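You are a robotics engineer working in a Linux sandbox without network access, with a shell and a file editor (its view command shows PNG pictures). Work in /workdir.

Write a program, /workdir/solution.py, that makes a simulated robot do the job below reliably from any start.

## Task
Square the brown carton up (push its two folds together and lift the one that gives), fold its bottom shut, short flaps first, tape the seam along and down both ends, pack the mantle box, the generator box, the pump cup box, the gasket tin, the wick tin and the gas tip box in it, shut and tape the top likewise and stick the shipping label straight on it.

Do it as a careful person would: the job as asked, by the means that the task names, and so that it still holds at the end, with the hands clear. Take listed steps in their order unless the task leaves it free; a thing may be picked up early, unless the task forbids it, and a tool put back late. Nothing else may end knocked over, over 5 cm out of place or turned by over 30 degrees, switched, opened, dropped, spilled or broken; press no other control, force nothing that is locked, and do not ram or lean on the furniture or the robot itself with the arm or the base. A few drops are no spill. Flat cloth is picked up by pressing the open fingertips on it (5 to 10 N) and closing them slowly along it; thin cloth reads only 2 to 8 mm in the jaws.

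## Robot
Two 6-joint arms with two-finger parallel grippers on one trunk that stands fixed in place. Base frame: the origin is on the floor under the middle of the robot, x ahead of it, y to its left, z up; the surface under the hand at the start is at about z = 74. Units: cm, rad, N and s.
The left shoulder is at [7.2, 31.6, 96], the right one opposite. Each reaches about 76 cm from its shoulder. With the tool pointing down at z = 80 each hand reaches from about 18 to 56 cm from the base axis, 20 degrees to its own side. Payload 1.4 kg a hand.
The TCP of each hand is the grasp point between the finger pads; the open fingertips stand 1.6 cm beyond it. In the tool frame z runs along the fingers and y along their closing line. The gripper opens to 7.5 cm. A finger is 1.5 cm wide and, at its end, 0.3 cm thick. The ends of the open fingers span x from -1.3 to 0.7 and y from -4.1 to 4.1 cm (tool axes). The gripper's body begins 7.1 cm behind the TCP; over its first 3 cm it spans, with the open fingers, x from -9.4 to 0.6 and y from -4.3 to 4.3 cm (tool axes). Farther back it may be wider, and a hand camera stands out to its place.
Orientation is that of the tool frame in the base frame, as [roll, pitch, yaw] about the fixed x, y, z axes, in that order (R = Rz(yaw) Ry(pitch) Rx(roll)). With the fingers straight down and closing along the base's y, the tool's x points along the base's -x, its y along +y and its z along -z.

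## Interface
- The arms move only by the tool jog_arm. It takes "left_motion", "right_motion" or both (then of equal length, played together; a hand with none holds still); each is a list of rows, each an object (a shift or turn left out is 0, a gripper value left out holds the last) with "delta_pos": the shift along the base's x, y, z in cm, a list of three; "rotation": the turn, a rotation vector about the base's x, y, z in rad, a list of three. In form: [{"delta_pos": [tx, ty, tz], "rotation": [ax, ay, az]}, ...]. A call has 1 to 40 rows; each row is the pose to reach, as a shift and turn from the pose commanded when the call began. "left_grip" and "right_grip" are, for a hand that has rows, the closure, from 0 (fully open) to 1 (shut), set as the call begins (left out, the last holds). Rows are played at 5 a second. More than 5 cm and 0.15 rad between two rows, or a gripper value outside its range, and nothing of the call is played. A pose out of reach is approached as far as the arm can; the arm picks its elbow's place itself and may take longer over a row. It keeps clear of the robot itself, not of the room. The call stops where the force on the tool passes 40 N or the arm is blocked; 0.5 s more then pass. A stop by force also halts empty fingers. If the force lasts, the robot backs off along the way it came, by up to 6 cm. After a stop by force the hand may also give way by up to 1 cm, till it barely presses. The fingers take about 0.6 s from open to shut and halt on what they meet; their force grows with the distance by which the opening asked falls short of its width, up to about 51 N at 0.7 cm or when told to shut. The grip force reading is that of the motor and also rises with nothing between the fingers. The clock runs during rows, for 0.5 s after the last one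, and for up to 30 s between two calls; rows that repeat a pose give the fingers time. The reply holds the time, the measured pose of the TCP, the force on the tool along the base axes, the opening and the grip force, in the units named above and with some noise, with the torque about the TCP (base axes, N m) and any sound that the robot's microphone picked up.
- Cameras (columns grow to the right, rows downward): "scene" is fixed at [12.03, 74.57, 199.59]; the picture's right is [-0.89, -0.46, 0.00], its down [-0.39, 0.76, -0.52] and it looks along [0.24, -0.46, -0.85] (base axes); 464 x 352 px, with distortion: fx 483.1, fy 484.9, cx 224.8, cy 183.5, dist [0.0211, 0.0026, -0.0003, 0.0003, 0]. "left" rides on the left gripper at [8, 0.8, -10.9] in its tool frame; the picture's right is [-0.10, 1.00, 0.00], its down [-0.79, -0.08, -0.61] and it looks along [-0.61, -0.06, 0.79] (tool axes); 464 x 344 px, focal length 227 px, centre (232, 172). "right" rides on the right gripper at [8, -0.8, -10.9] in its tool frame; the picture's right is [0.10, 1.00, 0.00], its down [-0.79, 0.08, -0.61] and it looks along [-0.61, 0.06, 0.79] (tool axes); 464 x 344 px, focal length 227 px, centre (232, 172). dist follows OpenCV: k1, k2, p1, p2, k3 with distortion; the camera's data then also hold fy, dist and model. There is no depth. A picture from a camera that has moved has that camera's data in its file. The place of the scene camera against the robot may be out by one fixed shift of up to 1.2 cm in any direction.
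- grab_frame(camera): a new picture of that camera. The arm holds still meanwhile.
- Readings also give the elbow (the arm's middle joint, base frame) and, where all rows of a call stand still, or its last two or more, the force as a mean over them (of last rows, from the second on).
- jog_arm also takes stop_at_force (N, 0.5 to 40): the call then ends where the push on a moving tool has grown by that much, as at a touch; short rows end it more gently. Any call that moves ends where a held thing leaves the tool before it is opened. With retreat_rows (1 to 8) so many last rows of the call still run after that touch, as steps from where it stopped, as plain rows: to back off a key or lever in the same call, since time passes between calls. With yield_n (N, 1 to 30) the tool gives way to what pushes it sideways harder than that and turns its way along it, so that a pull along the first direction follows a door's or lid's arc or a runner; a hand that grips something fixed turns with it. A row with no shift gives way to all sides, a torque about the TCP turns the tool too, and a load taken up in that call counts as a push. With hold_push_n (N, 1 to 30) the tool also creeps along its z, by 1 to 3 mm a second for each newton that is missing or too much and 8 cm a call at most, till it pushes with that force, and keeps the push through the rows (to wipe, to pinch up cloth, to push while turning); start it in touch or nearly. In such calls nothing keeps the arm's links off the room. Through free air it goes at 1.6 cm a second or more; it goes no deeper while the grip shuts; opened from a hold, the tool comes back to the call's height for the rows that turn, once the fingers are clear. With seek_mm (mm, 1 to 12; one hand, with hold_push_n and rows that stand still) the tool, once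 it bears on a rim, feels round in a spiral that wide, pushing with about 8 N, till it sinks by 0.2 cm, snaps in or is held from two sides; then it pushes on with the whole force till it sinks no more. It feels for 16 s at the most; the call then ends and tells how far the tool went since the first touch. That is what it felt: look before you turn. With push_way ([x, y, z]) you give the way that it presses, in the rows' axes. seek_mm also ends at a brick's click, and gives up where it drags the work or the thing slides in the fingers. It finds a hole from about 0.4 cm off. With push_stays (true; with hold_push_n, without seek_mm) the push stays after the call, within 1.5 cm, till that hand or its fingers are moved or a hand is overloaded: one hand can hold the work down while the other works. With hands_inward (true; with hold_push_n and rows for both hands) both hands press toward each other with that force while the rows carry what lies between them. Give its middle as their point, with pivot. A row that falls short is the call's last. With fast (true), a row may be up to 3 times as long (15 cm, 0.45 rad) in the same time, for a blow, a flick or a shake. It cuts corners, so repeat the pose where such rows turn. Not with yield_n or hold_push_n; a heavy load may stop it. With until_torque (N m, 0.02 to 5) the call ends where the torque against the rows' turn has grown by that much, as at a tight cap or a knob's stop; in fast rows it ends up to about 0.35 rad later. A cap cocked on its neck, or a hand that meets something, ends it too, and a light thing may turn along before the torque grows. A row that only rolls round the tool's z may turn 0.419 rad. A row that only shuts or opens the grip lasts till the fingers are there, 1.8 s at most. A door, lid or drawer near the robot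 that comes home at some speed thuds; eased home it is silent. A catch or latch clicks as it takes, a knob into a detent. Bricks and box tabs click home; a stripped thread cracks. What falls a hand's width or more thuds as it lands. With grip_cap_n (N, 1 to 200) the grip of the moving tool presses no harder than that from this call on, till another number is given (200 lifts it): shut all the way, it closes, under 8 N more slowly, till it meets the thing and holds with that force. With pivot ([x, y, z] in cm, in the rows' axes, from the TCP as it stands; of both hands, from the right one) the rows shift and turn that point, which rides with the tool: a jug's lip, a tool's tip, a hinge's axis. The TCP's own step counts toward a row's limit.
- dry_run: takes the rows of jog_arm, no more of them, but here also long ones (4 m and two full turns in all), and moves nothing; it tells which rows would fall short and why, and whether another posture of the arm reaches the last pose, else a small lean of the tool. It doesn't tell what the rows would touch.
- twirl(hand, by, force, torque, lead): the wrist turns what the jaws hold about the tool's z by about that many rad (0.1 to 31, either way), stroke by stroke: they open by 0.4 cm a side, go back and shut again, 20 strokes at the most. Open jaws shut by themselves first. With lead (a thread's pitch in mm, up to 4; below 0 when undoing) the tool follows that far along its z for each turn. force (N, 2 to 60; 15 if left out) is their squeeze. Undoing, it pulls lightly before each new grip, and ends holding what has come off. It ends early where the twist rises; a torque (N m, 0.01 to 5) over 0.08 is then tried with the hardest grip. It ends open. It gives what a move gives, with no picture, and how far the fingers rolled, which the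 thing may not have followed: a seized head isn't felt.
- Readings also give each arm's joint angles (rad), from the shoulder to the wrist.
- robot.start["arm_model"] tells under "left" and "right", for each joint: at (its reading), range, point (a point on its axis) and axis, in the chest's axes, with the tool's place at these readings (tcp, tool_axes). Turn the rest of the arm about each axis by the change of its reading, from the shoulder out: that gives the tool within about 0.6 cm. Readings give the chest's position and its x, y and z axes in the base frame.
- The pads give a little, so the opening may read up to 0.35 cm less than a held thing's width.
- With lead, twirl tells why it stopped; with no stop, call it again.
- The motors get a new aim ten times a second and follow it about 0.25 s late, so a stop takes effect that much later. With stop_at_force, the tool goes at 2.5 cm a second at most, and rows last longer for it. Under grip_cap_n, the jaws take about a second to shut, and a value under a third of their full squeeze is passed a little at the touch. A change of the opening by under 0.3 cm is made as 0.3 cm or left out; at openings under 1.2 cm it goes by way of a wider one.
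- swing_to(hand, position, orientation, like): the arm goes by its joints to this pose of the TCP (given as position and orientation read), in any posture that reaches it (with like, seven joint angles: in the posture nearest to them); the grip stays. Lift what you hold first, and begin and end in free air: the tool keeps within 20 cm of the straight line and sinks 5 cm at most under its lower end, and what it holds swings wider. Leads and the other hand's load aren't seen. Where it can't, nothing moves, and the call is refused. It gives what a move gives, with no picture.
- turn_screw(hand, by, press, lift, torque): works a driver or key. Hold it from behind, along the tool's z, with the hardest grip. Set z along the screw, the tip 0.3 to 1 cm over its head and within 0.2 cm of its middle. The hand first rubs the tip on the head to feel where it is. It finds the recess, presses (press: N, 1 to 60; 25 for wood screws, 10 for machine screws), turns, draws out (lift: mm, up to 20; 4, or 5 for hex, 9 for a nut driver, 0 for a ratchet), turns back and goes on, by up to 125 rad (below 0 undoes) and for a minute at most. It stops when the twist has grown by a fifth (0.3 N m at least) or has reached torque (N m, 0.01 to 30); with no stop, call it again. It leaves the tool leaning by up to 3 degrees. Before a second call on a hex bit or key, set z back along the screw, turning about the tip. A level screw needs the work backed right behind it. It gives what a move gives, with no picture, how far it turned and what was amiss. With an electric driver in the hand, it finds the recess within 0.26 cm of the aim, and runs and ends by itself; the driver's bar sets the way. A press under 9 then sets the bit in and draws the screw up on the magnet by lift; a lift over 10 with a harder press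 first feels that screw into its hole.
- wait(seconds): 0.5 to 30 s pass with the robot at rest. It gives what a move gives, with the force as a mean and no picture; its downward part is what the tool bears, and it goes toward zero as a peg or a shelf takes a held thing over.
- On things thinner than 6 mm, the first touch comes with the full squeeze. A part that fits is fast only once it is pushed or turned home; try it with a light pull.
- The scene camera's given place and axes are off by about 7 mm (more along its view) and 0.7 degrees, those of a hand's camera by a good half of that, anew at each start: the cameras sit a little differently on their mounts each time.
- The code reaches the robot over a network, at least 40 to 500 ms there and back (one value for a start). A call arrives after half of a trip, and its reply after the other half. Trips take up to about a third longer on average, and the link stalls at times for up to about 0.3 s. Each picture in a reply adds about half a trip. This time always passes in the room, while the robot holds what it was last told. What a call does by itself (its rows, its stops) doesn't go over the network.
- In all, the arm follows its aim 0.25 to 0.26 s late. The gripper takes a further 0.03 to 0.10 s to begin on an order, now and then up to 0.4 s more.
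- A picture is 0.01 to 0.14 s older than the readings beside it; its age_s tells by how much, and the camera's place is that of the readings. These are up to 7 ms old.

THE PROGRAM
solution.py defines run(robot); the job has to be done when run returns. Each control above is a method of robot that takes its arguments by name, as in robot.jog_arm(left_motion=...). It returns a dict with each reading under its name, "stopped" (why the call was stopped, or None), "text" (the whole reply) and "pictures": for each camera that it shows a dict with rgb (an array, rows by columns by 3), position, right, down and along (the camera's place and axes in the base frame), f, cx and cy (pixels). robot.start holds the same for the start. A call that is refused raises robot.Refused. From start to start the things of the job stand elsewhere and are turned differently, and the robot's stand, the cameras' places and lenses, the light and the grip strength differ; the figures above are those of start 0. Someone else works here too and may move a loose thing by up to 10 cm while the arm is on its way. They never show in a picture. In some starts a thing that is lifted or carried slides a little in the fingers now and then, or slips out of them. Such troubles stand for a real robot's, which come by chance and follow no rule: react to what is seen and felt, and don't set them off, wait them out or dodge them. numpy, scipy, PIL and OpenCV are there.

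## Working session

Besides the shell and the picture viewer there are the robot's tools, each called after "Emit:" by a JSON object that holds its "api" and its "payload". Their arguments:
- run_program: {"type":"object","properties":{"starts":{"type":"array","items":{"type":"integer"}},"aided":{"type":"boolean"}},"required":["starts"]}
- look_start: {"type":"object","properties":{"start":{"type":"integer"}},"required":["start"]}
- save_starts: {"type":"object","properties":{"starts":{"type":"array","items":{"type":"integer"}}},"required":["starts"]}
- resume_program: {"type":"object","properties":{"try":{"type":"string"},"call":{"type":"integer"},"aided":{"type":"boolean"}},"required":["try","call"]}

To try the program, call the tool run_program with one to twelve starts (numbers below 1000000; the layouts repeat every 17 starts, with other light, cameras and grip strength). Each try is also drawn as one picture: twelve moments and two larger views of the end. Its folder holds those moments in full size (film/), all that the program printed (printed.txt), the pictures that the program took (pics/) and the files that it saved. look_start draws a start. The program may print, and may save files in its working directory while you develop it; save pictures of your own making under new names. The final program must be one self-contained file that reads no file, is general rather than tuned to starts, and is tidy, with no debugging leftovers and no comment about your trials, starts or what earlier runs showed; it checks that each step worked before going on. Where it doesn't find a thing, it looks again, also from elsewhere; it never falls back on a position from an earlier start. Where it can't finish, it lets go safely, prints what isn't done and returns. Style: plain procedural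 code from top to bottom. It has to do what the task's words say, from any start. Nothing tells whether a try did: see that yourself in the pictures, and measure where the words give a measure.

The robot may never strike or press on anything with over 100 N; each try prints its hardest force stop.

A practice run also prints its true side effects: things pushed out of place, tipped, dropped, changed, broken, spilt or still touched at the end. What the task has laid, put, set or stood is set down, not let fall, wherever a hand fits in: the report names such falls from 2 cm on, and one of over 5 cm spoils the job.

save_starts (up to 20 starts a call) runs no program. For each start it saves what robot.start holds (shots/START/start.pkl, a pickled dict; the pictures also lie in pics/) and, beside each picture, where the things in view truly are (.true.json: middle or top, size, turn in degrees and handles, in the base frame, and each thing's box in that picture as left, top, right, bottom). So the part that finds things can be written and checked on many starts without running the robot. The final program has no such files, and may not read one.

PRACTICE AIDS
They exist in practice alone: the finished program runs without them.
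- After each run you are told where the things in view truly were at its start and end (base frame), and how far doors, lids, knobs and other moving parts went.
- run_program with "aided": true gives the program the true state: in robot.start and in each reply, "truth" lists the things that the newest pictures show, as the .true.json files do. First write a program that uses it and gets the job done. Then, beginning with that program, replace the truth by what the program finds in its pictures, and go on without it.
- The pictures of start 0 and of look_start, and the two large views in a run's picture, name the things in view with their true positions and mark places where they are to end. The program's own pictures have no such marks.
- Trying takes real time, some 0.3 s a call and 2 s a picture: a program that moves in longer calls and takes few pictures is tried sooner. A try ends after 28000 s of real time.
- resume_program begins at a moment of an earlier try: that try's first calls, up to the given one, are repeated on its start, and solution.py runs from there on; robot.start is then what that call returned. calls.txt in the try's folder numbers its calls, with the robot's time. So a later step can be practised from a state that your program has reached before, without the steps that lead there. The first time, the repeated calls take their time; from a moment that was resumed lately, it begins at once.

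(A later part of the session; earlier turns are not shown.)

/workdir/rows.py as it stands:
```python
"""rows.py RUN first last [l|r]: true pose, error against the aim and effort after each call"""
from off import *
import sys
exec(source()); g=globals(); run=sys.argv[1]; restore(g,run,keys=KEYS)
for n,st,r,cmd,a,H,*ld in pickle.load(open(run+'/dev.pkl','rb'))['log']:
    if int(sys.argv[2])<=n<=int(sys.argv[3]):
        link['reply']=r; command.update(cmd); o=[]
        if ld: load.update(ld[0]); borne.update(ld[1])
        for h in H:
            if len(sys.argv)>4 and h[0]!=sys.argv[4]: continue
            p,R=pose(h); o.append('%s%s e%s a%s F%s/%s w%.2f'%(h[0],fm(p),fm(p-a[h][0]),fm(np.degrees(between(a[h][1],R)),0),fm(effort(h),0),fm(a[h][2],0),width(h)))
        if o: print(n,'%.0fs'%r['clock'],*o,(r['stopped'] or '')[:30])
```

Emit:
{"api": "run_program", "payload": {"starts": [43,44,45,46,48,49,51,52], "aided": true}}

```text
start 43: the program ran to its end; ended at 1141 s after 451 calls; force stops 0; side effects: none; picture: runs/149_start43/film.png
truly, at the start (base frame, cm): brown carton middle [40.9, 0.1, 74.2], turned -94.0 degrees; mantle box middle [55.2, 25.6, 76.7], turned -152.0 degrees; brown carton inside top [36.4, 0.4, 81.8], turned -94.0 degrees; generator box middle [44.0, 43.9, 76.4], turned -152.0 degrees; pump cup box middle [46.2, 20.3, 76.6], turned -148.0 degrees; gasket tin middle [50.4, 34.9, 76.4], turned -152.0 degrees; wick tin middle [40.9, 29.4, 76.8], turned -148.0 degrees; gas tip box middle [34.5, 38.4, 76.5], turned -147.0 degrees; shipping label middle [47.5, -49.8, 82.7], turned -90.0 degrees; brown carton front bottom flap middle [32.0, 0.7, 74.2], turned to 0.0 degrees (shut 90.0, open 0.0); brown carton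 left bottom flap middle [32.6, 4.2, 74.8], turned to 0.0 degrees (shut 90.0, open 0.0); brown carton back bottom flap middle [31.1, -14.3, 75.1], turned to 0.0 degrees (shut 90.0, open 0.0); brown carton left wall middle [41.1, 3.6, 74.8], turned to 2.0 degrees (shut 90.0, open 0.0); order board middle [45.4, 32.6, 74.6], turned -150.0 degrees; brown carton back wall middle [39.9, -14.8, 75.1], turned to 178.0 degrees (shut 90.0, open 0.0); brown carton left top flap middle [49.6, 3.1, 74.8], turned to 0.0 degrees (shut 90.0, open 0.0)
truly, at the end (base frame, cm): brown carton middle [43.4, 3.2, 79.2], turned 9.0 degrees; shipping label middle [44.3, -0.6, 84.5], turned -80.0 degrees; brown carton left top flap middle [37.3, -5.6, 83.9], turned to 90.0 degrees (shut 90.0, open 0.0); brown carton back top flap middle [45.2, -8.2, 84.3], turned to 90.0 degrees (shut 90.0, open 0.0); order board middle [45.4, 32.6, 74.6], turned -150.0 degrees; brown carton back wall middle [45.8, -12.0, 79.2], turned to 90.2 degrees (shut 90.0, open 0.0); red tape gun middle [48.8, -34.7, 78.1], turned -1.0 degrees; brown carton left wall middle [33.6, -6.2, 79.2], turned to 89.8 degrees (shut 90.0, open 0.0); packing tool board middle [48.0, -41.3, 74.6], turned -90.0 degrees; brown carton front top flap middle [44.0, -0.6, 84.3], turned to 90.3 degrees (shut 90.0, open 0.0); brown carton right top flap middle [51.9, -3.2, 83.9], turned to 90.0 degrees (shut 90.0, open 0.0); label feeder middle [50.1, -49.8, 78.9], turned -90.0 degrees; black outer flame cap middle [46.0, 61.2, 76.4], turned -90.0 degrees
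truly, parts that move: brown carton front bottom flap turns from 90 (shut) to 0 (open) degrees: 0 at the start, -1.1 to 90.3 on the way, 90 at the end; brown carton left bottom flap turns from 90 (shut) to 0 (open) degrees: 0 at the start, 0 to 167.4 on the way, 89.7 at the end; brown carton back bottom flap turns from 90 (shut) to 0 (open) degrees: 0 at the start, -11.9 to 90.3 on the way, 90 at the end; brown carton left wall turns from 90 (shut) to 0 (open) degrees: 2 at the start, 2 to 135 on the way, 89.8 at the end; brown carton back wall turns from 90 (shut) to 0 (open) degrees: 178 at the start, 45 to 178 on the way, 90.2 at the end; brown carton left top flap turns from 90 (shut) to 0 (open) degrees: 0 at the start, -1.5 to 163.1 on the way, 90 at the end; brown carton back top flap turns from 90 (shut) to 0 (open) degrees: 0 at the start, -1.3 to 90.3 on the way, 90 at the end; brown carton front top flap turns from 90 (shut) to 0 (open) degrees: 0 at the start, -1.6 to 90.3 on the way, 90.3 at the end
DONE 445 1128.6

start 44: the program ran to its end; ended at 238 s after 81 calls; force stops 0; side effects: none; picture: runs/149_start44/film.png
truly, at the start (base frame, cm): brown carton middle [45.4, -5.9, 74.2], turned -86.0 degrees; mantle box middle [56.6, 14.4, 76.7], turned -172.0 degrees; brown carton inside top [40.9, -6.2, 81.8], turned -86.0 degrees; generator box middle [52.2, 35.5, 76.4], turned -171.0 degrees; pump cup box middle [46.3, 12.5, 76.6], turned -167.0 degrees; gasket tin middle [55.2, 24.8, 76.4], turned -172.0 degrees; wick tin middle [44.4, 22.8, 76.8], turned -167.0 degrees; gas tip box middle [41.4, 33.5, 76.5], turned -167.0 degrees; shipping label middle [52.7, -56.0, 82.7], turned -89.0 degrees; brown carton front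 bottom flap middle [36.5, -6.5, 74.2], turned to 0.0 degrees (shut 90.0, open 0.0); brown carton back bottom flap middle [37.5, -21.5, 75.1], turned to 0.0 degrees (shut 90.0, open 0.0); brown carton left bottom flap middle [36.7, -3.0, 74.8], turned to 0.0 degrees (shut 90.0, open 0.0); brown carton left wall middle [45.2, -2.4, 74.8], turned to 2.0 degrees (shut 90.0, open 0.0); brown carton back wall middle [46.4, -20.9, 75.1], turned to 178.0 degrees (shut 90.0, open 0.0); order board middle [49.7, 24.3, 74.6], turned -170.0 degrees; brown carton front top flap middle [54.3, -5.3, 74.2], turned to 0.0 degrees (shut 90.0, open 0.0)
truly, at the end (base frame, cm): brown carton middle [34.0, 0.0, 74.6], turned -105.0 degrees; mantle box middle [56.6, 14.4, 76.7], turned -172.0 degrees; generator box middle [52.2, 35.5, 76.4], turned -171.0 degrees; pump cup box middle [46.3, 12.5, 76.6], turned -167.0 degrees; gasket tin middle [55.2, 24.8, 76.4], turned -172.0 degrees; gas tip box middle [41.4, 33.5, 76.5], turned -167.0 degrees; shipping label middle [52.7, -56.0, 82.7], turned -89.0 degrees; brown carton right top flap middle [37.9, -15.2, 82.3], turned to 1.1 degrees (shut 90.0, open 0.0); brown carton back top flap middle [39.9, -6.7, 89.9], turned to -0.2 degrees (shut 90.0, open 0.0); brown carton right wall middle [29.7, -13.0, 81.5], turned to 72.5 degrees (shut 90.0, open 0.0); brown carton back wall middle [31.3, -4.4, 89.1], turned to 107.5 degrees (shut 90.0, open 0.0); brown carton left bottom flap middle [27.5, 10.9, 81.4], turned to -0.8 degrees (shut 90.0, open 0.0); brown carton left wall middle [35.6, 8.6, 82.2], turned to 72.5 degrees (shut 90.0, open 0.0); brown carton right bottom flap middle [21.6, -10.7, 80.7], turned to 1.3 degrees (shut 90.0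, open 0.0); brown carton back bottom flap middle [22.8, -2.0, 88.2], turned to 0.4 degrees (shut 90.0, open 0.0); brown carton left top flap middle [43.8, 6.4, 83.0], turned to -1.1 degrees (shut 90.0, open 0.0)
truly, parts that move: brown carton front bottom flap turns from 90 (shut) to 0 (open) degrees: 0 at the start, 0 to 1.5 on the way, 1 at the end; brown carton back bottom flap turns from 90 (shut) to 0 (open) degrees: 0 at the start, -5.6 to 7.9 on the way, 0.4 at the end; brown carton left bottom flap turns from 90 (shut) to 0 (open) degrees: 0 at the start, -0.8 to 0 on the way, -0.8 at the end; brown carton left wall turns from 90 (shut) to 0 (open) degrees: 2 at the start, 2 to 135 on the way, 72.5 at the end; brown carton back wall turns from 90 (shut) to 0 (open) degrees: 178 at the start, 45 to 178 on the way, 107.5 at the end; brown carton front top flap turns from 90 (shut) to 0 (open) degrees: 0 at the start, 0 to 1.3 on the way, 1.3 at the end; brown carton back top flap turns from 90 (shut) to 0 (open) degrees: 0 at the start, -0.2 to 0 on the way, -0.2 at the end; brown carton left top flap turns from 90 (shut) to 0 (open) degrees: 0 at the start, -1.2 to 0 on the way, -1.1 at the end
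FAILED stand_up 75 Trouble('the carton is not to be seen') see_carton:1078 < w:5 < stand_up:1056

start 45: the program ran to its end; ended at 1222 s after 463 calls; force stops 0; side effects: none; picture: runs/149_start45/film.png
truly, at the start (base frame, cm): brown carton middle [39.3, 12.0, 74.2], turned -90.0 degrees; mantle box middle [55.1, 34.8, 76.7], turned -161.0 degrees; brown carton inside top [34.9, 12.0, 81.8], turned -90.0 degrees; generator box middle [46.9, 54.6, 76.4], turned -161.0 degrees; pump cup box middle [45.3, 31.0, 76.6], turned -157.0 degrees; gasket tin middle [51.8, 44.7, 76.4], turned -161.0 degrees; wick tin middle [41.5, 40.8, 76.8], turned -157.0 degrees; gas tip box middle [36.6, 50.7, 76.5], turned -156.0 degrees; shipping label middle [47.4, -41.4, 82.7], turned -89.0 degrees; brown carton back bottom flap middle [30.3, -3.0, 75.1], turned to 0.0 degrees (shut 90.0, open 0.0); brown carton front bottom flap middle [30.4, 12.0, 74.2], turned to 0.0 degrees (shut 90.0, open 0.0); brown carton back wall middle [39.2, -3.0, 75.1], turned to 178.0 degrees (shut 90.0, open 0.0); brown carton left bottom flap middle [30.9, 15.5, 74.8], turned to 0.0 degrees (shut 90.0, open 0.0); brown carton left wall middle [39.4, 15.5, 74.8], turned to 2.0 degrees (shut 90.0, open 0.0); brown carton back top flap middle [48.1, -3.1, 75.1], turned to 0.0 degrees (shut 90.0, open 0.0); brown carton front top flap middle [48.2, 11.9, 74.2], turned to 0.0 degrees (shut 90.0, open 0.0)
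truly, at the end (base frame, cm): brown carton middle [43.1, 3.0, 79.2], turned 10.0 degrees; shipping label middle [43.5, -0.9, 84.5], turned -80.0 degrees; brown carton left top flap middle [37.2, -5.8, 83.9], turned to 89.9 degrees (shut 90.0, open 0.0); brown carton back top flap middle [45.1, -8.3, 84.3], turned to 90.0 degrees (shut 90.0, open 0.0); red tape gun middle [47.1, -26.1, 78.1], turned 0.0 degrees; brown carton back wall middle [45.8, -12.1, 79.2], turned to 90.4 degrees (shut 90.0, open 0.0); brown carton left wall middle [33.4, -6.5, 79.2], turned to 89.6 degrees (shut 90.0, open 0.0); packing tool board middle [47.7, -32.9, 74.6], turned -89.0 degrees; label feeder middle [50.0, -41.4, 78.9], turned -88.0 degrees; order board middle [46.5, 43.2, 74.6], turned -159.0 degrees; brown carton front top flap middle [43.7, -0.7, 84.3], turned to 90.2 degrees (shut 90.0, open 0.0); brown carton right top flap middle [51.7, -3.3, 83.9], turned to 89.9 degrees (shut 90.0, open 0.0)
truly, parts that move: brown carton back bottom flap turns from 90 (shut) to 0 (open) degrees: 0 at the start, -12.1 to 90.3 on the way, 90 at the end; brown carton front bottom flap turns from 90 (shut) to 0 (open) degrees: 0 at the start, -1.2 to 90.3 on the way, 90 at the end; brown carton back wall turns from 90 (shut) to 0 (open) degrees: 178 at the start, 45 to 178 on the way, 90.4 at the end; brown carton left bottom flap turns from 90 (shut) to 0 (open) degrees: 0 at the start, 0 to 163.1 on the way, 89.8 at the end; brown carton left wall turns from 90 (shut) to 0 (open) degrees: 2 at the start, 2 to 135 on the way, 89.6 at the end; brown carton back top flap turns from 90 (shut) to 0 (open) degrees: 0 at the start, -1.4 to 90.3 on the way, 90 at the end; brown carton front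 top flap turns from 90 (shut) to 0 (open) degrees: 0 at the start, -0.7 to 90.3 on the way, 90.2 at the end; brown carton left top flap turns from 90 (shut) to 0 (open) degrees: 0 at the start, -1.3 to 162.3 on the way, 89.9 at the end
DONE 457 1208.7

start 46: the program ran to its end; ended at 1390 s after 462 calls; force stops 0; side effects: none; picture: runs/149_start46/film.png
truly, at the start (base frame, cm): brown carton middle [48.1, 15.7, 74.2], turned -61.0 degrees; mantle box middle [52.2, 62.1, 76.7], turned -33.0 degrees; brown carton inside top [44.3, 13.5, 81.8], turned -61.0 degrees; generator box middle [41.5, 43.4, 76.4], turned -33.0 degrees; pump cup box middle [61.2, 56.7, 76.6], turned -29.0 degrees; gasket tin middle [46.3, 53.3, 76.4], turned -33.0 degrees; wick tin middle [55.8, 47.7, 76.8], turned -29.0 degrees; gas tip box middle [51.0, 37.7, 76.5], turned -28.0 degrees; shipping label middle [50.8, -36.5, 82.7], turned -86.0 degrees; brown carton front bottom flap middle [40.4, 11.3, 74.2], turned to 0.0 degrees (shut 90.0, open 0.0); brown carton left bottom flap middle [39.0, 14.6, 74.8], turned to 0.0 degrees (shut 90.0, open 0.0); order board middle [50.8, 50.1, 74.6], turned -31.0 degrees; brown carton back bottom flap middle [47.7, -1.8, 75.1], turned to 0.0 degrees (shut 90.0, open 0.0); brown carton left wall middle [46.4, 18.7, 74.8], turned to 2.0 degrees (shut 90.0, open 0.0); brown carton back wall middle [55.5, 2.6, 75.1], turned to 178.0 degrees (shut 90.0, open 0.0); red tape gun middle [49.1, -21.1, 78.1], turned 4.0 degrees
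truly, at the end (base frame, cm): brown carton middle [39.3, 5.1, 79.2], turned 16.0 degrees; shipping label middle [40.2, 0.6, 84.5], turned -73.0 degrees; brown carton left top flap middle [34.4, -4.4, 83.9], turned to 90.8 degrees (shut 90.0, open 0.0); brown carton back top flap middle [42.4, -6.1, 84.3], turned to 90.1 degrees (shut 90.0, open 0.0); brown carton back wall middle [43.5, -9.7, 79.2], turned to 89.5 degrees (shut 90.0, open 0.0); brown carton left wall middle [30.7, -5.5, 79.2], turned to 90.5 degrees (shut 90.0, open 0.0); red tape gun middle [50.0, -21.0, 78.1], turned 4.0 degrees; brown carton front top flap middle [40.4, 1.4, 84.3], turned to 90.4 degrees (shut 90.0, open 0.0); label feeder middle [53.4, -36.3, 78.9], turned -86.0 degrees; packing tool board middle [50.7, -28.0, 74.6], turned -86.0 degrees; brown carton right top flap middle [48.5, -0.2, 83.8], turned to 91.7 degrees (shut 90.0, open 0.0); order board middle [50.8, 50.1, 74.6], turned -31.0 degrees
truly, parts that move: brown carton front bottom flap turns from 90 (shut) to 0 (open) degrees: 0 at the start, -0.3 to 90.4 on the way, 90 at the end; brown carton left bottom flap turns from 90 (shut) to 0 (open) degrees: 0 at the start, 0 to 169.6 on the way, 89.7 at the end; brown carton back bottom flap turns from 90 (shut) to 0 (open) degrees: 0 at the start, -11.3 to 90.4 on the way, 90 at the end; brown carton left wall turns from 90 (shut) to 0 (open) degrees: 2 at the start, 2 to 135 on the way, 90.5 at the end; brown carton back wall turns from 90 (shut) to 0 (open) degrees: 178 at the start, 45 to 178 on the way, 89.5 at the end; brown carton left top flap turns from 90 (shut) to 0 (open) degrees: 0 at the start, -1.3 to 163.7 on the way, 90.8 at the end; brown carton front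 top flap turns from 90 (shut) to 0 (open) degrees: 0 at the start, -1.3 to 90.4 on the way, 90.4 at the end; brown carton back top flap turns from 90 (shut) to 0 (open) degrees: 0 at the start, -1.1 to 90.4 on the way, 90.1 at the end
DONE 456 1374.6

start 48: the program ran to its end; ended at 1241 s after 455 calls; force stops 0; side effects: none; picture: runs/149_start48/film.png
truly, at the start (base frame, cm): mantle box middle [47.7, 54.4, 76.7], turned -23.0 degrees; brown carton inside top [41.0, 11.0, 81.8], turned -95.0 degrees; generator box middle [40.4, 34.1, 76.4], turned -23.0 degrees; pump cup box middle [57.5, 50.6, 76.6], turned -19.0 degrees; gasket tin middle [43.4, 44.8, 76.4], turned -23.0 degrees; wick tin middle [53.7, 40.8, 76.8], turned -19.0 degrees; gas tip box middle [50.7, 30.2, 76.5], turned -18.0 degrees; shipping label middle [49.1, -43.0, 82.7], turned -91.0 degrees; brown carton back bottom flap middle [35.3, -3.6, 75.1], turned to 0.0 degrees (shut 90.0, open 0.0); brown carton front bottom flap middle [36.6, 11.4, 74.2], turned to 0.0 degrees (shut 90.0, open 0.0); brown carton back wall middle [44.1, -4.4, 75.1], turned to 178.0 degrees (shut 90.0, open 0.0); brown carton left bottom flap middle [37.3, 14.8, 74.8], turned to 0.0 degrees (shut 90.0, open 0.0); brown carton left wall middle [45.8, 14.1, 74.8], turned to 2.0 degrees (shut 90.0, open 0.0); brown carton back top flap middle [53.0, -5.1, 75.1], turned to 0.0 degrees (shut 90.0, open 0.0); brown carton front top flap middle [54.3, 9.8, 74.2], turned to 0.0 degrees (shut 90.0, open 0.0); brown carton left top flap middle [54.2, 13.3, 74.8], turned to 0.0 degrees (shut 90.0, open 0.0)
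truly, at the end (base frame, cm): brown carton middle [43.6, 2.7, 79.2], turned 14.0 degrees; shipping label middle [44.0, -1.3, 84.5], turned -75.0 degrees; brown carton left top flap middle [38.2, -6.6, 83.9], turned to 90.0 degrees (shut 90.0, open 0.0); brown carton back top flap middle [46.1, -8.5, 84.3], turned to 90.0 degrees (shut 90.0, open 0.0); brown carton left wall middle [34.4, -7.4, 79.2], turned to 90.7 degrees (shut 90.0, open 0.0); red tape gun middle [49.3, -27.5, 78.1], turned -2.0 degrees; brown carton back wall middle [47.0, -12.2, 79.2], turned to 89.3 degrees (shut 90.0, open 0.0); packing tool board middle [49.8, -34.5, 74.6], turned -91.0 degrees; label feeder middle [51.7, -43.1, 78.9], turned -91.0 degrees; brown carton front top flap middle [44.5, -1.0, 84.3], turned to 90.3 degrees (shut 90.0, open 0.0); order board middle [48.4, 42.3, 74.6], turned -21.0 degrees; brown carton right top flap middle [52.5, -3.0, 83.9], turned to 90.0 degrees (shut 90.0, open 0.0)
truly, parts that move: brown carton back bottom flap turns from 90 (shut) to 0 (open) degrees: 0 at the start, -11.8 to 90.3 on the way, 90 at the end; brown carton front bottom flap turns from 90 (shut) to 0 (open) degrees: 0 at the start, -0.7 to 90.3 on the way, 90 at the end; brown carton back wall turns from 90 (shut) to 0 (open) degrees: 178 at the start, 45 to 178 on the way, 89.3 at the end; brown carton left bottom flap turns from 90 (shut) to 0 (open) degrees: 0 at the start, 0 to 167.3 on the way, 89.7 at the end; brown carton left wall turns from 90 (shut) to 0 (open) degrees: 2 at the start, 2 to 135 on the way, 90.7 at the end; brown carton back top flap turns from 90 (shut) to 0 (open) degrees: 0 at the start, -1.3 to 90.3 on the way, 90 at the end; brown carton front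 top flap turns from 90 (shut) to 0 (open) degrees: 0 at the start, -1.1 to 90.3 on the way, 90.3 at the end; brown carton left top flap turns from 90 (shut) to 0 (open) degrees: 0 at the start, -1.6 to 162.6 on the way, 90 at the end
DONE 449 1227.0

start 49: the program ran to its end; ended at 1190 s after 471 calls; force stops 0; side effects: none; picture: runs/149_start49/film.png
truly, at the start (base frame, cm): brown carton middle [47.0, 9.8, 74.2], turned -90.0 degrees; mantle box middle [51.4, 33.0, 76.7], turned 177.0 degrees; brown carton inside top [42.5, 9.8, 81.8], turned -90.0 degrees; generator box middle [51.1, 54.5, 76.4], turned 177.0 degrees; pump cup box middle [40.9, 33.2, 76.6], turned -179.0 degrees; gasket tin middle [52.0, 43.5, 76.4], turned 177.0 degrees; wick tin middle [41.0, 43.7, 76.8], turned -179.0 degrees; gas tip box middle [40.1, 54.7, 76.5], turned -178.0 degrees; shipping label middle [51.0, -41.5, 82.7], turned -90.0 degrees; brown carton back bottom flap middle [38.1, -5.2, 75.1], turned to 0.0 degrees (shut 90.0, open 0.0); brown carton front bottom flap middle [38.1, 9.8, 74.2], turned to 0.0 degrees (shut 90.0, open 0.0); brown carton left bottom flap middle [38.5, 13.3, 74.8], turned to 0.0 degrees (shut 90.0, open 0.0); brown carton back wall middle [47.0, -5.2, 75.1], turned to 178.0 degrees (shut 90.0, open 0.0); brown carton left wall middle [47.0, 13.3, 74.8], turned to 2.0 degrees (shut 90.0, open 0.0); brown carton back top flap middle [55.9, -5.2, 75.1], turned to 0.0 degrees (shut 90.0, open 0.0); copper reserve cap middle [42.5, 71.2, 76.1], turned -90.0 degrees
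truly, at the end (base frame, cm): brown carton middle [44.3, 2.0, 79.2], turned 11.0 degrees; shipping label middle [45.5, -2.1, 84.5], turned -78.0 degrees; brown carton left top flap middle [38.5, -7.1, 83.9], turned to 90.0 degrees (shut 90.0, open 0.0); brown carton back top flap middle [46.4, -9.4, 84.3], turned to 90.0 degrees (shut 90.0, open 0.0); brown carton left wall middle [34.7, -7.8, 79.2], turned to 90.5 degrees (shut 90.0, open 0.0); brown carton back wall middle [47.1, -13.2, 79.2], turned to 89.5 degrees (shut 90.0, open 0.0); red tape gun middle [50.4, -25.9, 78.1], turned -1.0 degrees; packing tool board middle [51.5, -33.0, 74.6], turned -90.0 degrees; brown carton front top flap middle [45.0, -1.8, 84.3], turned to 90.3 degrees (shut 90.0, open 0.0); label feeder middle [53.6, -41.5, 78.9], turned -90.0 degrees; order board middle [46.5, 44.1, 74.6], turned 179.0 degrees; brown carton right top flap middle [52.9, -4.1, 83.9], turned to 90.0 degrees (shut 90.0, open 0.0)
truly, parts that move: brown carton back bottom flap turns from 90 (shut) to 0 (open) degrees: 0 at the start, -12.2 to 90.3 on the way, 90 at the end; brown carton front bottom flap turns from 90 (shut) to 0 (open) degrees: 0 at the start, -0.4 to 90.3 on the way, 90.2 at the end; brown carton left bottom flap turns from 90 (shut) to 0 (open) degrees: 0 at the start, 0 to 169.5 on the way, 89.8 at the end; brown carton back wall turns from 90 (shut) to 0 (open) degrees: 178 at the start, 45 to 178 on the way, 89.5 at the end; brown carton left wall turns from 90 (shut) to 0 (open) degrees: 2 at the start, 2 to 135 on the way, 90.5 at the end; brown carton back top flap turns from 90 (shut) to 0 (open) degrees: 0 at the start, -1.3 to 90.3 on the way, 90 at the end; brown carton left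 top flap turns from 90 (shut) to 0 (open) degrees: 0 at the start, -1.5 to 162.8 on the way, 90 at the end; brown carton front top flap turns from 90 (shut) to 0 (open) degrees: 0 at the start, -0.9 to 90.3 on the way, 90.3 at the end
DONE 465 1177.5

start 51: the program ran to its end; ended at 1304 s after 466 calls; force stops 0; side effects: none; picture: runs/149_start51/film.png
truly, at the start (base frame, cm): brown carton middle [40.6, 9.5, 74.2], turned -90.0 degrees; mantle box middle [56.5, 28.7, 76.7], turned 175.0 degrees; brown carton inside top [36.2, 9.5, 81.8], turned -90.0 degrees; generator box middle [57.2, 50.2, 76.4], turned 175.0 degrees; pump cup box middle [46.0, 29.3, 76.6], turned 179.0 degrees; gasket tin middle [57.6, 39.2, 76.4], turned 175.0 degrees; wick tin middle [46.6, 39.8, 76.8], turned 179.0 degrees; gas tip box middle [46.2, 50.8, 76.5], turned 179.0 degrees; shipping label middle [48.1, -40.1, 82.7], turned -91.0 degrees; brown carton back bottom flap middle [31.8, -5.5, 75.1], turned to 0.0 degrees (shut 90.0, open 0.0); brown carton front bottom flap middle [31.7, 9.5, 74.2], turned to 0.0 degrees (shut 90.0, open 0.0); brown carton back wall middle [40.7, -5.5, 75.1], turned to 178.0 degrees (shut 90.0, open 0.0); brown carton left bottom flap middle [32.1, 13.0, 74.8], turned to 0.0 degrees (shut 90.0, open 0.0); brown carton left wall middle [40.6, 13.0, 74.8], turned to 2.0 degrees (shut 90.0, open 0.0); brown carton back top flap middle [49.6, -5.5, 75.1], turned to 0.0 degrees (shut 90.0, open 0.0); copper reserve cap middle [37.5, 71.2, 76.1], turned -90.0 degrees
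truly, at the end (base frame, cm): brown carton middle [42.7, 2.5, 79.2], turned 12.0 degrees; shipping label middle [43.4, -1.7, 84.5], turned -78.0 degrees; brown carton left top flap middle [37.2, -6.5, 83.9], turned to 89.9 degrees (shut 90.0, open 0.0); brown carton back top flap middle [45.4, -8.7, 84.3], turned to 90.0 degrees (shut 90.0, open 0.0); brown carton left wall middle [33.5, -7.4, 79.2], turned to 88.9 degrees (shut 90.0, open 0.0); red tape gun middle [48.4, -24.7, 78.1], turned -1.0 degrees; brown carton back wall middle [46.2, -12.5, 79.2], turned to 91.1 degrees (shut 90.0, open 0.0); packing tool board middle [48.7, -31.7, 74.6], turned -91.0 degrees; label feeder middle [50.7, -40.2, 78.9], turned -91.0 degrees; brown carton front top flap middle [43.5, -1.2, 84.3], turned to 90.2 degrees (shut 90.0, open 0.0); order board middle [52.1, 40.0, 74.6], turned 177.0 degrees; brown carton right top flap middle [51.7, -3.4, 83.9], turned to 89.9 degrees (shut 90.0, open 0.0)
truly, parts that move: brown carton back bottom flap turns from 90 (shut) to 0 (open) degrees: 0 at the start, -11.6 to 90.3 on the way, 90 at the end; brown carton front bottom flap turns from 90 (shut) to 0 (open) degrees: 0 at the start, -0.1 to 90.3 on the way, 90.2 at the end; brown carton back wall turns from 90 (shut) to 0 (open) degrees: 178 at the start, 45 to 178 on the way, 91.1 at the end; brown carton left bottom flap turns from 90 (shut) to 0 (open) degrees: 0 at the start, 0 to 164.7 on the way, 89.7 at the end; brown carton left wall turns from 90 (shut) to 0 (open) degrees: 2 at the start, 2 to 135 on the way, 88.9 at the end; brown carton back top flap turns from 90 (shut) to 0 (open) degrees: 0 at the start, -1.2 to 90.3 on the way, 90 at the end; brown carton left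 top flap turns from 90 (shut) to 0 (open) degrees: 0 at the start, -1.4 to 164 on the way, 89.9 at the end; brown carton right bottom flap turns from 90 (shut) to 0 (open) degrees: -0 at the start, -1.4 to 163.4 on the way, 89.7 at the end
DONE 460 1289.0

start 52: the program ran to its end; ended at 1199 s after 463 calls; force stops 0; side effects: none; picture: runs/149_start52/film.png
truly, at the start (base frame, cm): brown carton middle [51.4, 10.1, 74.2], turned -88.0 degrees; mantle box middle [43.4, 39.2, 76.7], turned 67.0 degrees; brown carton inside top [46.9, 9.9, 81.8], turned -88.0 degrees; generator box middle [63.7, 32.1, 76.4], turned 68.0 degrees; pump cup box middle [47.1, 49.1, 76.6], turned 72.0 degrees; gasket tin middle [53.0, 35.1, 76.4], turned 67.0 degrees; wick tin middle [56.9, 45.4, 76.8], turned 72.0 degrees; gas tip box middle [67.6, 42.4, 76.5], turned 72.0 degrees; shipping label middle [54.4, -39.9, 82.7], turned -89.0 degrees; brown carton back bottom flap middle [43.0, -5.2, 75.1], turned to 0.0 degrees (shut 90.0, open 0.0); brown carton front bottom flap middle [42.5, 9.8, 74.2], turned to 0.0 degrees (shut 90.0, open 0.0); brown carton left bottom flap middle [42.8, 13.3, 74.8], turned to 0.0 degrees (shut 90.0, open 0.0); brown carton back wall middle [51.9, -4.9, 75.1], turned to 178.0 degrees (shut 90.0, open 0.0); brown carton left wall middle [51.3, 13.6, 74.8], turned to 2.0 degrees (shut 90.0, open 0.0); brown carton back top flap middle [60.7, -4.7, 75.1], turned to 0.0 degrees (shut 90.0, open 0.0); brown carton front top flap middle [60.3, 10.3, 74.2], turned to 0.0 degrees (shut 90.0, open 0.0)
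truly, at the end (base frame, cm): brown carton middle [43.9, 2.3, 79.2], turned 10.0 degrees; shipping label middle [44.1, -1.7, 84.6], turned -79.0 degrees; brown carton left top flap middle [37.9, -6.5, 83.9], turned to 90.0 degrees (shut 90.0, open 0.0); brown carton back top flap middle [45.8, -9.1, 84.3], turned to 90.0 degrees (shut 90.0, open 0.0); brown carton back wall middle [46.4, -12.8, 79.2], turned to 89.9 degrees (shut 90.0, open 0.0); brown carton left wall middle [34.1, -7.1, 79.2], turned to 90.1 degrees (shut 90.0, open 0.0); brown carton front top flap middle [44.5, -1.4, 84.3], turned to 90.3 degrees (shut 90.0, open 0.0); red tape gun middle [55.8, -24.7, 78.1], turned 4.0 degrees; packing tool board middle [54.8, -31.4, 74.6], turned -89.0 degrees; label feeder middle [57.0, -39.9, 78.9], turned -89.0 degrees; brown carton right top flap middle [52.4, -4.0, 83.8], turned to 92.2 degrees (shut 90.0, open 0.0); order board middle [55.4, 40.0, 74.6], turned 69.0 degrees; brown carton right wall middle [56.2, -3.4, 79.2], turned to 90.1 degrees (shut 90.0, open 0.0)
truly, parts that move: brown carton back bottom flap turns from 90 (shut) to 0 (open) degrees: 0 at the start, -12 to 90.3 on the way, 90 at the end; brown carton front bottom flap turns from 90 (shut) to 0 (open) degrees: 0 at the start, -0.3 to 90.3 on the way, 90 at the end; brown carton left bottom flap turns from 90 (shut) to 0 (open) degrees: 0 at the start, 0 to 157.5 on the way, 89.8 at the end; brown carton back wall turns from 90 (shut) to 0 (open) degrees: 178 at the start, 45 to 178 on the way, 89.9 at the end; brown carton left wall turns from 90 (shut) to 0 (open) degrees: 2 at the start, 2 to 135 on the way, 90.1 at the end; brown carton back top flap turns from 90 (shut)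 to 0 (open) degrees: 0 at the start, -1.4 to 90.4 on the way, 90 at the end; brown carton front top flap turns from 90 (shut) to 0 (open) degrees: 0 at the start, -1.7 to 90.3 on the way, 90.3 at the end; brown carton left top flap turns from 90 (shut) to 0 (open) degrees: 0 at the start, -1.5 to 154.5 on the way, 90 at the end
DONE 457 1186.3
```

```bash
cd /workdir && cat runs/149_start44/log.txt | cut -c1-220 | tail -12; python3 rows.py runs/149_start44 52 67 r | cut -c1-200; for s in 43 45 46 48 49 51 52; do echo == $s; grep -E '^[0-9]+ (!|FAIL|tape|label (end|score)|> slide|> draw|items)' runs/149_start$s/log.txt | grep -v 'held thing left' | sed -E 's/label end \(.*\) /label /' | cut -c1-190; done
```

```text
0 -- survey
36 label seen [52.6 -55.9 1.2 -0.1] 0.67
36 -- lay_out
39 flat [45.3 -13.8 4.2] 0.43 true [45.9 -13.4 4.0]
47 flat [50.9 -12.9 -0.1] 0.43 true [51.6 -12.5 0.0]
47 -- hook_flap
55 -- square_up
62 -- stand_up
63 ! stopped in row 24 (right hand): the held thing left the tool; the commanded pose is now the measured one 
75 FAILED Trouble('the carton is not to be seen')
52 121s r[43.1 -20.6 78.8] e[-0.3 -0.6 -0.4] a[-1 1 -1] F[4 1 1]/[4 -0 1] w7.48 
53 122s r[42.6 -20.4 78.6] e[-0.5 -0.5 -0.4] a[-1 1 -0] F[-1 1 2]/[0 0 0] w7.44 
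55 129s r[42.3 -20.1 82.8] e[-0.1 -0.1 0.0] a[-0 0 0] F[-1 0 0]/[0 0 0] w0.22 
56 131s r[43.2 -19.9 84.7] e[-0.3 -0.0 -0.6] a[-0 2 0] F[1 -0 1]/[0 0 0] w0.22 
59 136s r[43.3 -20.6 84.9] e[-0.2 -0.7 -0.3] a[-2 1 -2] F[7 6 -4]/[2 5 -2] w0.22 
60 145s r[40.4 -3.1 87.6] e[-0.5 -0.8 -3.1] a[-3 5 0] F[-1 0 -5]/[2 1 -10] w0.26 
61 151s r[40.4 2.8 85.1] e[-0.5 -1.5 -3.1] a[-6 4 -1] F[-1 1 -3]/[0 0 -7] w0.24 
62 154s r[40.8 -5.2 90.4] e[-0.1 -0.4 -0.6] a[-1 1 -1] F[1 1 1]/[0 0 0] w0.22 
63 160s r[35.3 -7.6 105.3] e[-11.4 3.3 3.1] a[-26 -9 54] F[3 -5 -62]/[0 0 0] w0.00 stopped in row 24 (right hand)
64 167s r[46.8 -11.0 99.2] e[0.1 0.0 0.0] a[-0 -0 0] F[-0 0 -0]/[0 0 0] w0.00 
65 168s r[46.8 -11.0 99.2] e[0.2 0.0 0.0] a[0 -0 0] F[-0 0 0]/[0 0 0] w2.99 
66 170s r[43.8 -11.1 104.8] e[0.2 -0.1 -0.4] a[1 0 0] F[-0 -1 1]/[0 0 0] w2.99 
67 174s r[32.1 -17.9 113.2] e[-0.0 -0.0 0.0] a[-0 -0 -0] F[-0 -0 1]/[0 0 0] w7.44 
== 43
196 tape [77 68 65 61 62 54 53]
295 items  man[-1.9 2.3 76.1]4 gen[-2.3 -2.5 75.8]4 pum[-0.9 -2.4 78.4]4 gas[4.5 2.9 75.9]0 wic[-0.1 3.5 79.1]4 gas[4.3 -2.7 76.0]0
412 tape [67 66 61 60 61 47 50]
442 label [0.3 3.8 1.0]
445 label score 0.85
== 45
197 tape [78 67 67 66 66 57 56]
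306 items  man[-1.4 2.0 76.1]4 gen[-2.4 -2.8 75.8]4 pum[-0.6 -2.7 78.3]4 gas[4.7 2.8 75.9]0 wic[-0.6 2.8 79.1]4 gas[4.4 -3.1 76.0]0
423 tape [79 69 64 64 66 51 51]
454 label [-0.3 3.8 0.0]
457 label score 0.79
== 46
48 ! realign
198 tape [70 67 64 64 62 51 52]
297 items  man[-2.4 2.2 76.1]5 gen[-2.3 -2.6 75.8]4 pum[-0.5 -2.7 78.3]4 gas[4.5 3.0 75.9]0 wic[-0.5 2.9 79.1]5 gas[4.6 -2.8 76.0]0
422 tape [68 65 63 61 60 52 51]
453 label [-0.3 3.1 1.0]
456 label score 0.78
== 48
94 ! realign
198 tape [83 66 64 65 66 56 51]
297 items  man[-1.8 2.2 76.1]4 pum[-1.3 -2.7 78.4]4 wic[-0.3 3.7 79.1]4 gas[4.2 -2.6 76.0]0
415 tape [84 68 66 65 66 49 48]
446 label [-0.5 3.7 1.0]
449 label score 0.78
== 49
110 ! realign
198 tape [71 66 66 67 67 58 56]
307 items  man[-1.7 2.2 76.1]4 gen[-2.4 -2.6 75.8]4 pum[-0.6 -2.5 78.3]4 gas[4.6 2.8 75.9]0 wic[-0.4 3.3 79.1]4 gas[4.5 -2.9 76.0]0
432 tape [74 68 64 65 66 56 52]
462 label [0.5 3.4 1.0]
465 label score 0.72
== 51
197 tape [73 66 66 64 66 55 50]
296 items  man[-1.7 2.1 76.1]4 gen[-3.1 -3.0 75.9]4 pum[-0.6 -2.6 78.3]4 gas[4.6 3.0 75.9]0 wic[-0.4 3.1 79.1]4 gas[4.6 -2.8 76.0]0
307 !  right hand out of reach, approached as far as the arm can: row 10 (row 10: the arm would meet the robot's body; short by 0.3 cm and 0.0 rad)
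309 ! realign
310 ! realign
426 tape [67 67 64 64 64 51 50]
457 label [-0.3 3.4 0.0]
460 label score 0.73
== 52
188 tape [73 67 64 64 62 55 55]
297 items  man[-1.9 2.1 76.1]4 gen[-3.1 -3.2 75.9]4 pum[-0.6 -2.7 78.3]4 gas[4.3 3.1 75.9]0 wic[-0.4 2.7 79.1]4 gas[4.6 -3.2 76.0]0
424 tape [67 67 63 59 65 54 50]
454 label [-0.5 3.7 1.0]
457 label score 0.61
```

View /workdir/runs/149_start44/film.png

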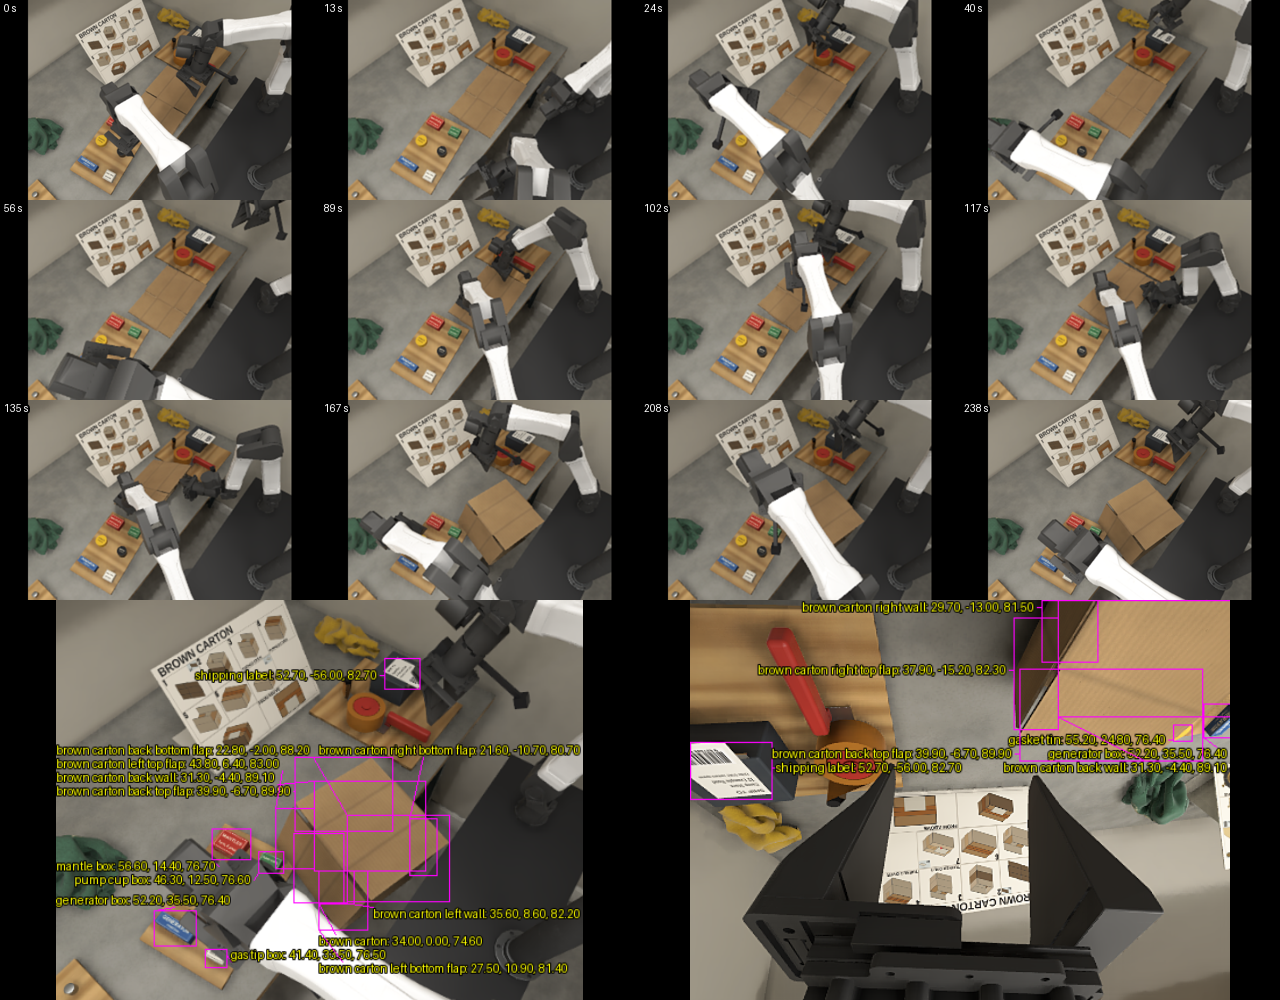

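```bash
cd /workdir && cat an29.py; for r in runs/1[2-4][0-9]_start*; do [ -f $r/log.txt ] && awk -v r=$(basename $r) '/ -- /{st=$3} /> /{sub1=$3} /held thing left/{print r, $1, st, sub1}' $r/log.txt; done | grep -v crease_flap | column -c 200
```

```text
import pickle,glob,re,numpy as np,sys
for run in sorted(glob.glob('runs/1[2-9][0-9]_start*')):
    try: L=pickle.load(open(run+'/dev.pkl','rb'))['log']
    except Exception: continue
    if int(run[5:8])<int(sys.argv[1]): continue
    out=[]
    for i,l in enumerate(L):
        r=l[2]
        if r['stopped'] and 'left the tool' in r['stopped'] and not l[1].startswith('fold'):
            h='left' if 'left hand' in r['stopped'] else 'right'
            j=i-1
            while j>0 and L[j-1][2][h+'_gripper_force']>5 and L[j-1][2][h+'_gripper_width']>0.1: j-=1
            p0=np.array(L[j][2][h+'_position']); p=np.array(r[h+'_position'])
            out.append('%d %s %s w%.1f row%s d%s dt%.0f %s'%(l[0],l[1],h[0],L[i-1][2][h+'_gripper_width'],re.search(r'row (\d+)',r['stopped'])[1],np.round(p-p0).astype(int),r['clock']-L[j][2]['clock'],'thud'*('thud' in r['text'])))
    st=[l[1] for l in L]
    print(run[5:],st[0][:8] if st else '',st[-1][:10] if st else '',' | '.join(out))bash: column: command not found
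```

```bash
cd /workdir && python3 an29.py 122 | awk '{ if (NF>3) print; else n++ } END {print n, "without"}' | cut -c1-330
```

```text
127_start2 survey stick_labe 268 pack l w4.1 row7 d[-3  0  8] dt2 
136_start1 survey end 277 pack l w4.2 row6 d[-3  1  6] dt3 
136_start7 survey end 275 pack l w2.5 row7 d[-1  0  8] dt2 
140_start13 survey end 727 tape_seam2 r w2.2 row36 d[ 4 23 30] dt22 thud
140_start16 survey end 468 tape_seam2 r w2.2 row15 d[ 4  8 23] dt18 
141_start16 tape_sea tape_seam2 482 tape_seam2 r w2.4 row1 d[-3  0 21] dt22 
143_start42 survey end 351 pack l w4.1 row5 d[0 0 7] dt2 
145_start23 tape_sea tape_seam 189 tape_seam r w2.3 row10 d[-2  1  5] dt3 
149_start44 survey end 63 stand_up r w0.2 row24 d[-7 12 23] dt31 
74 without
```

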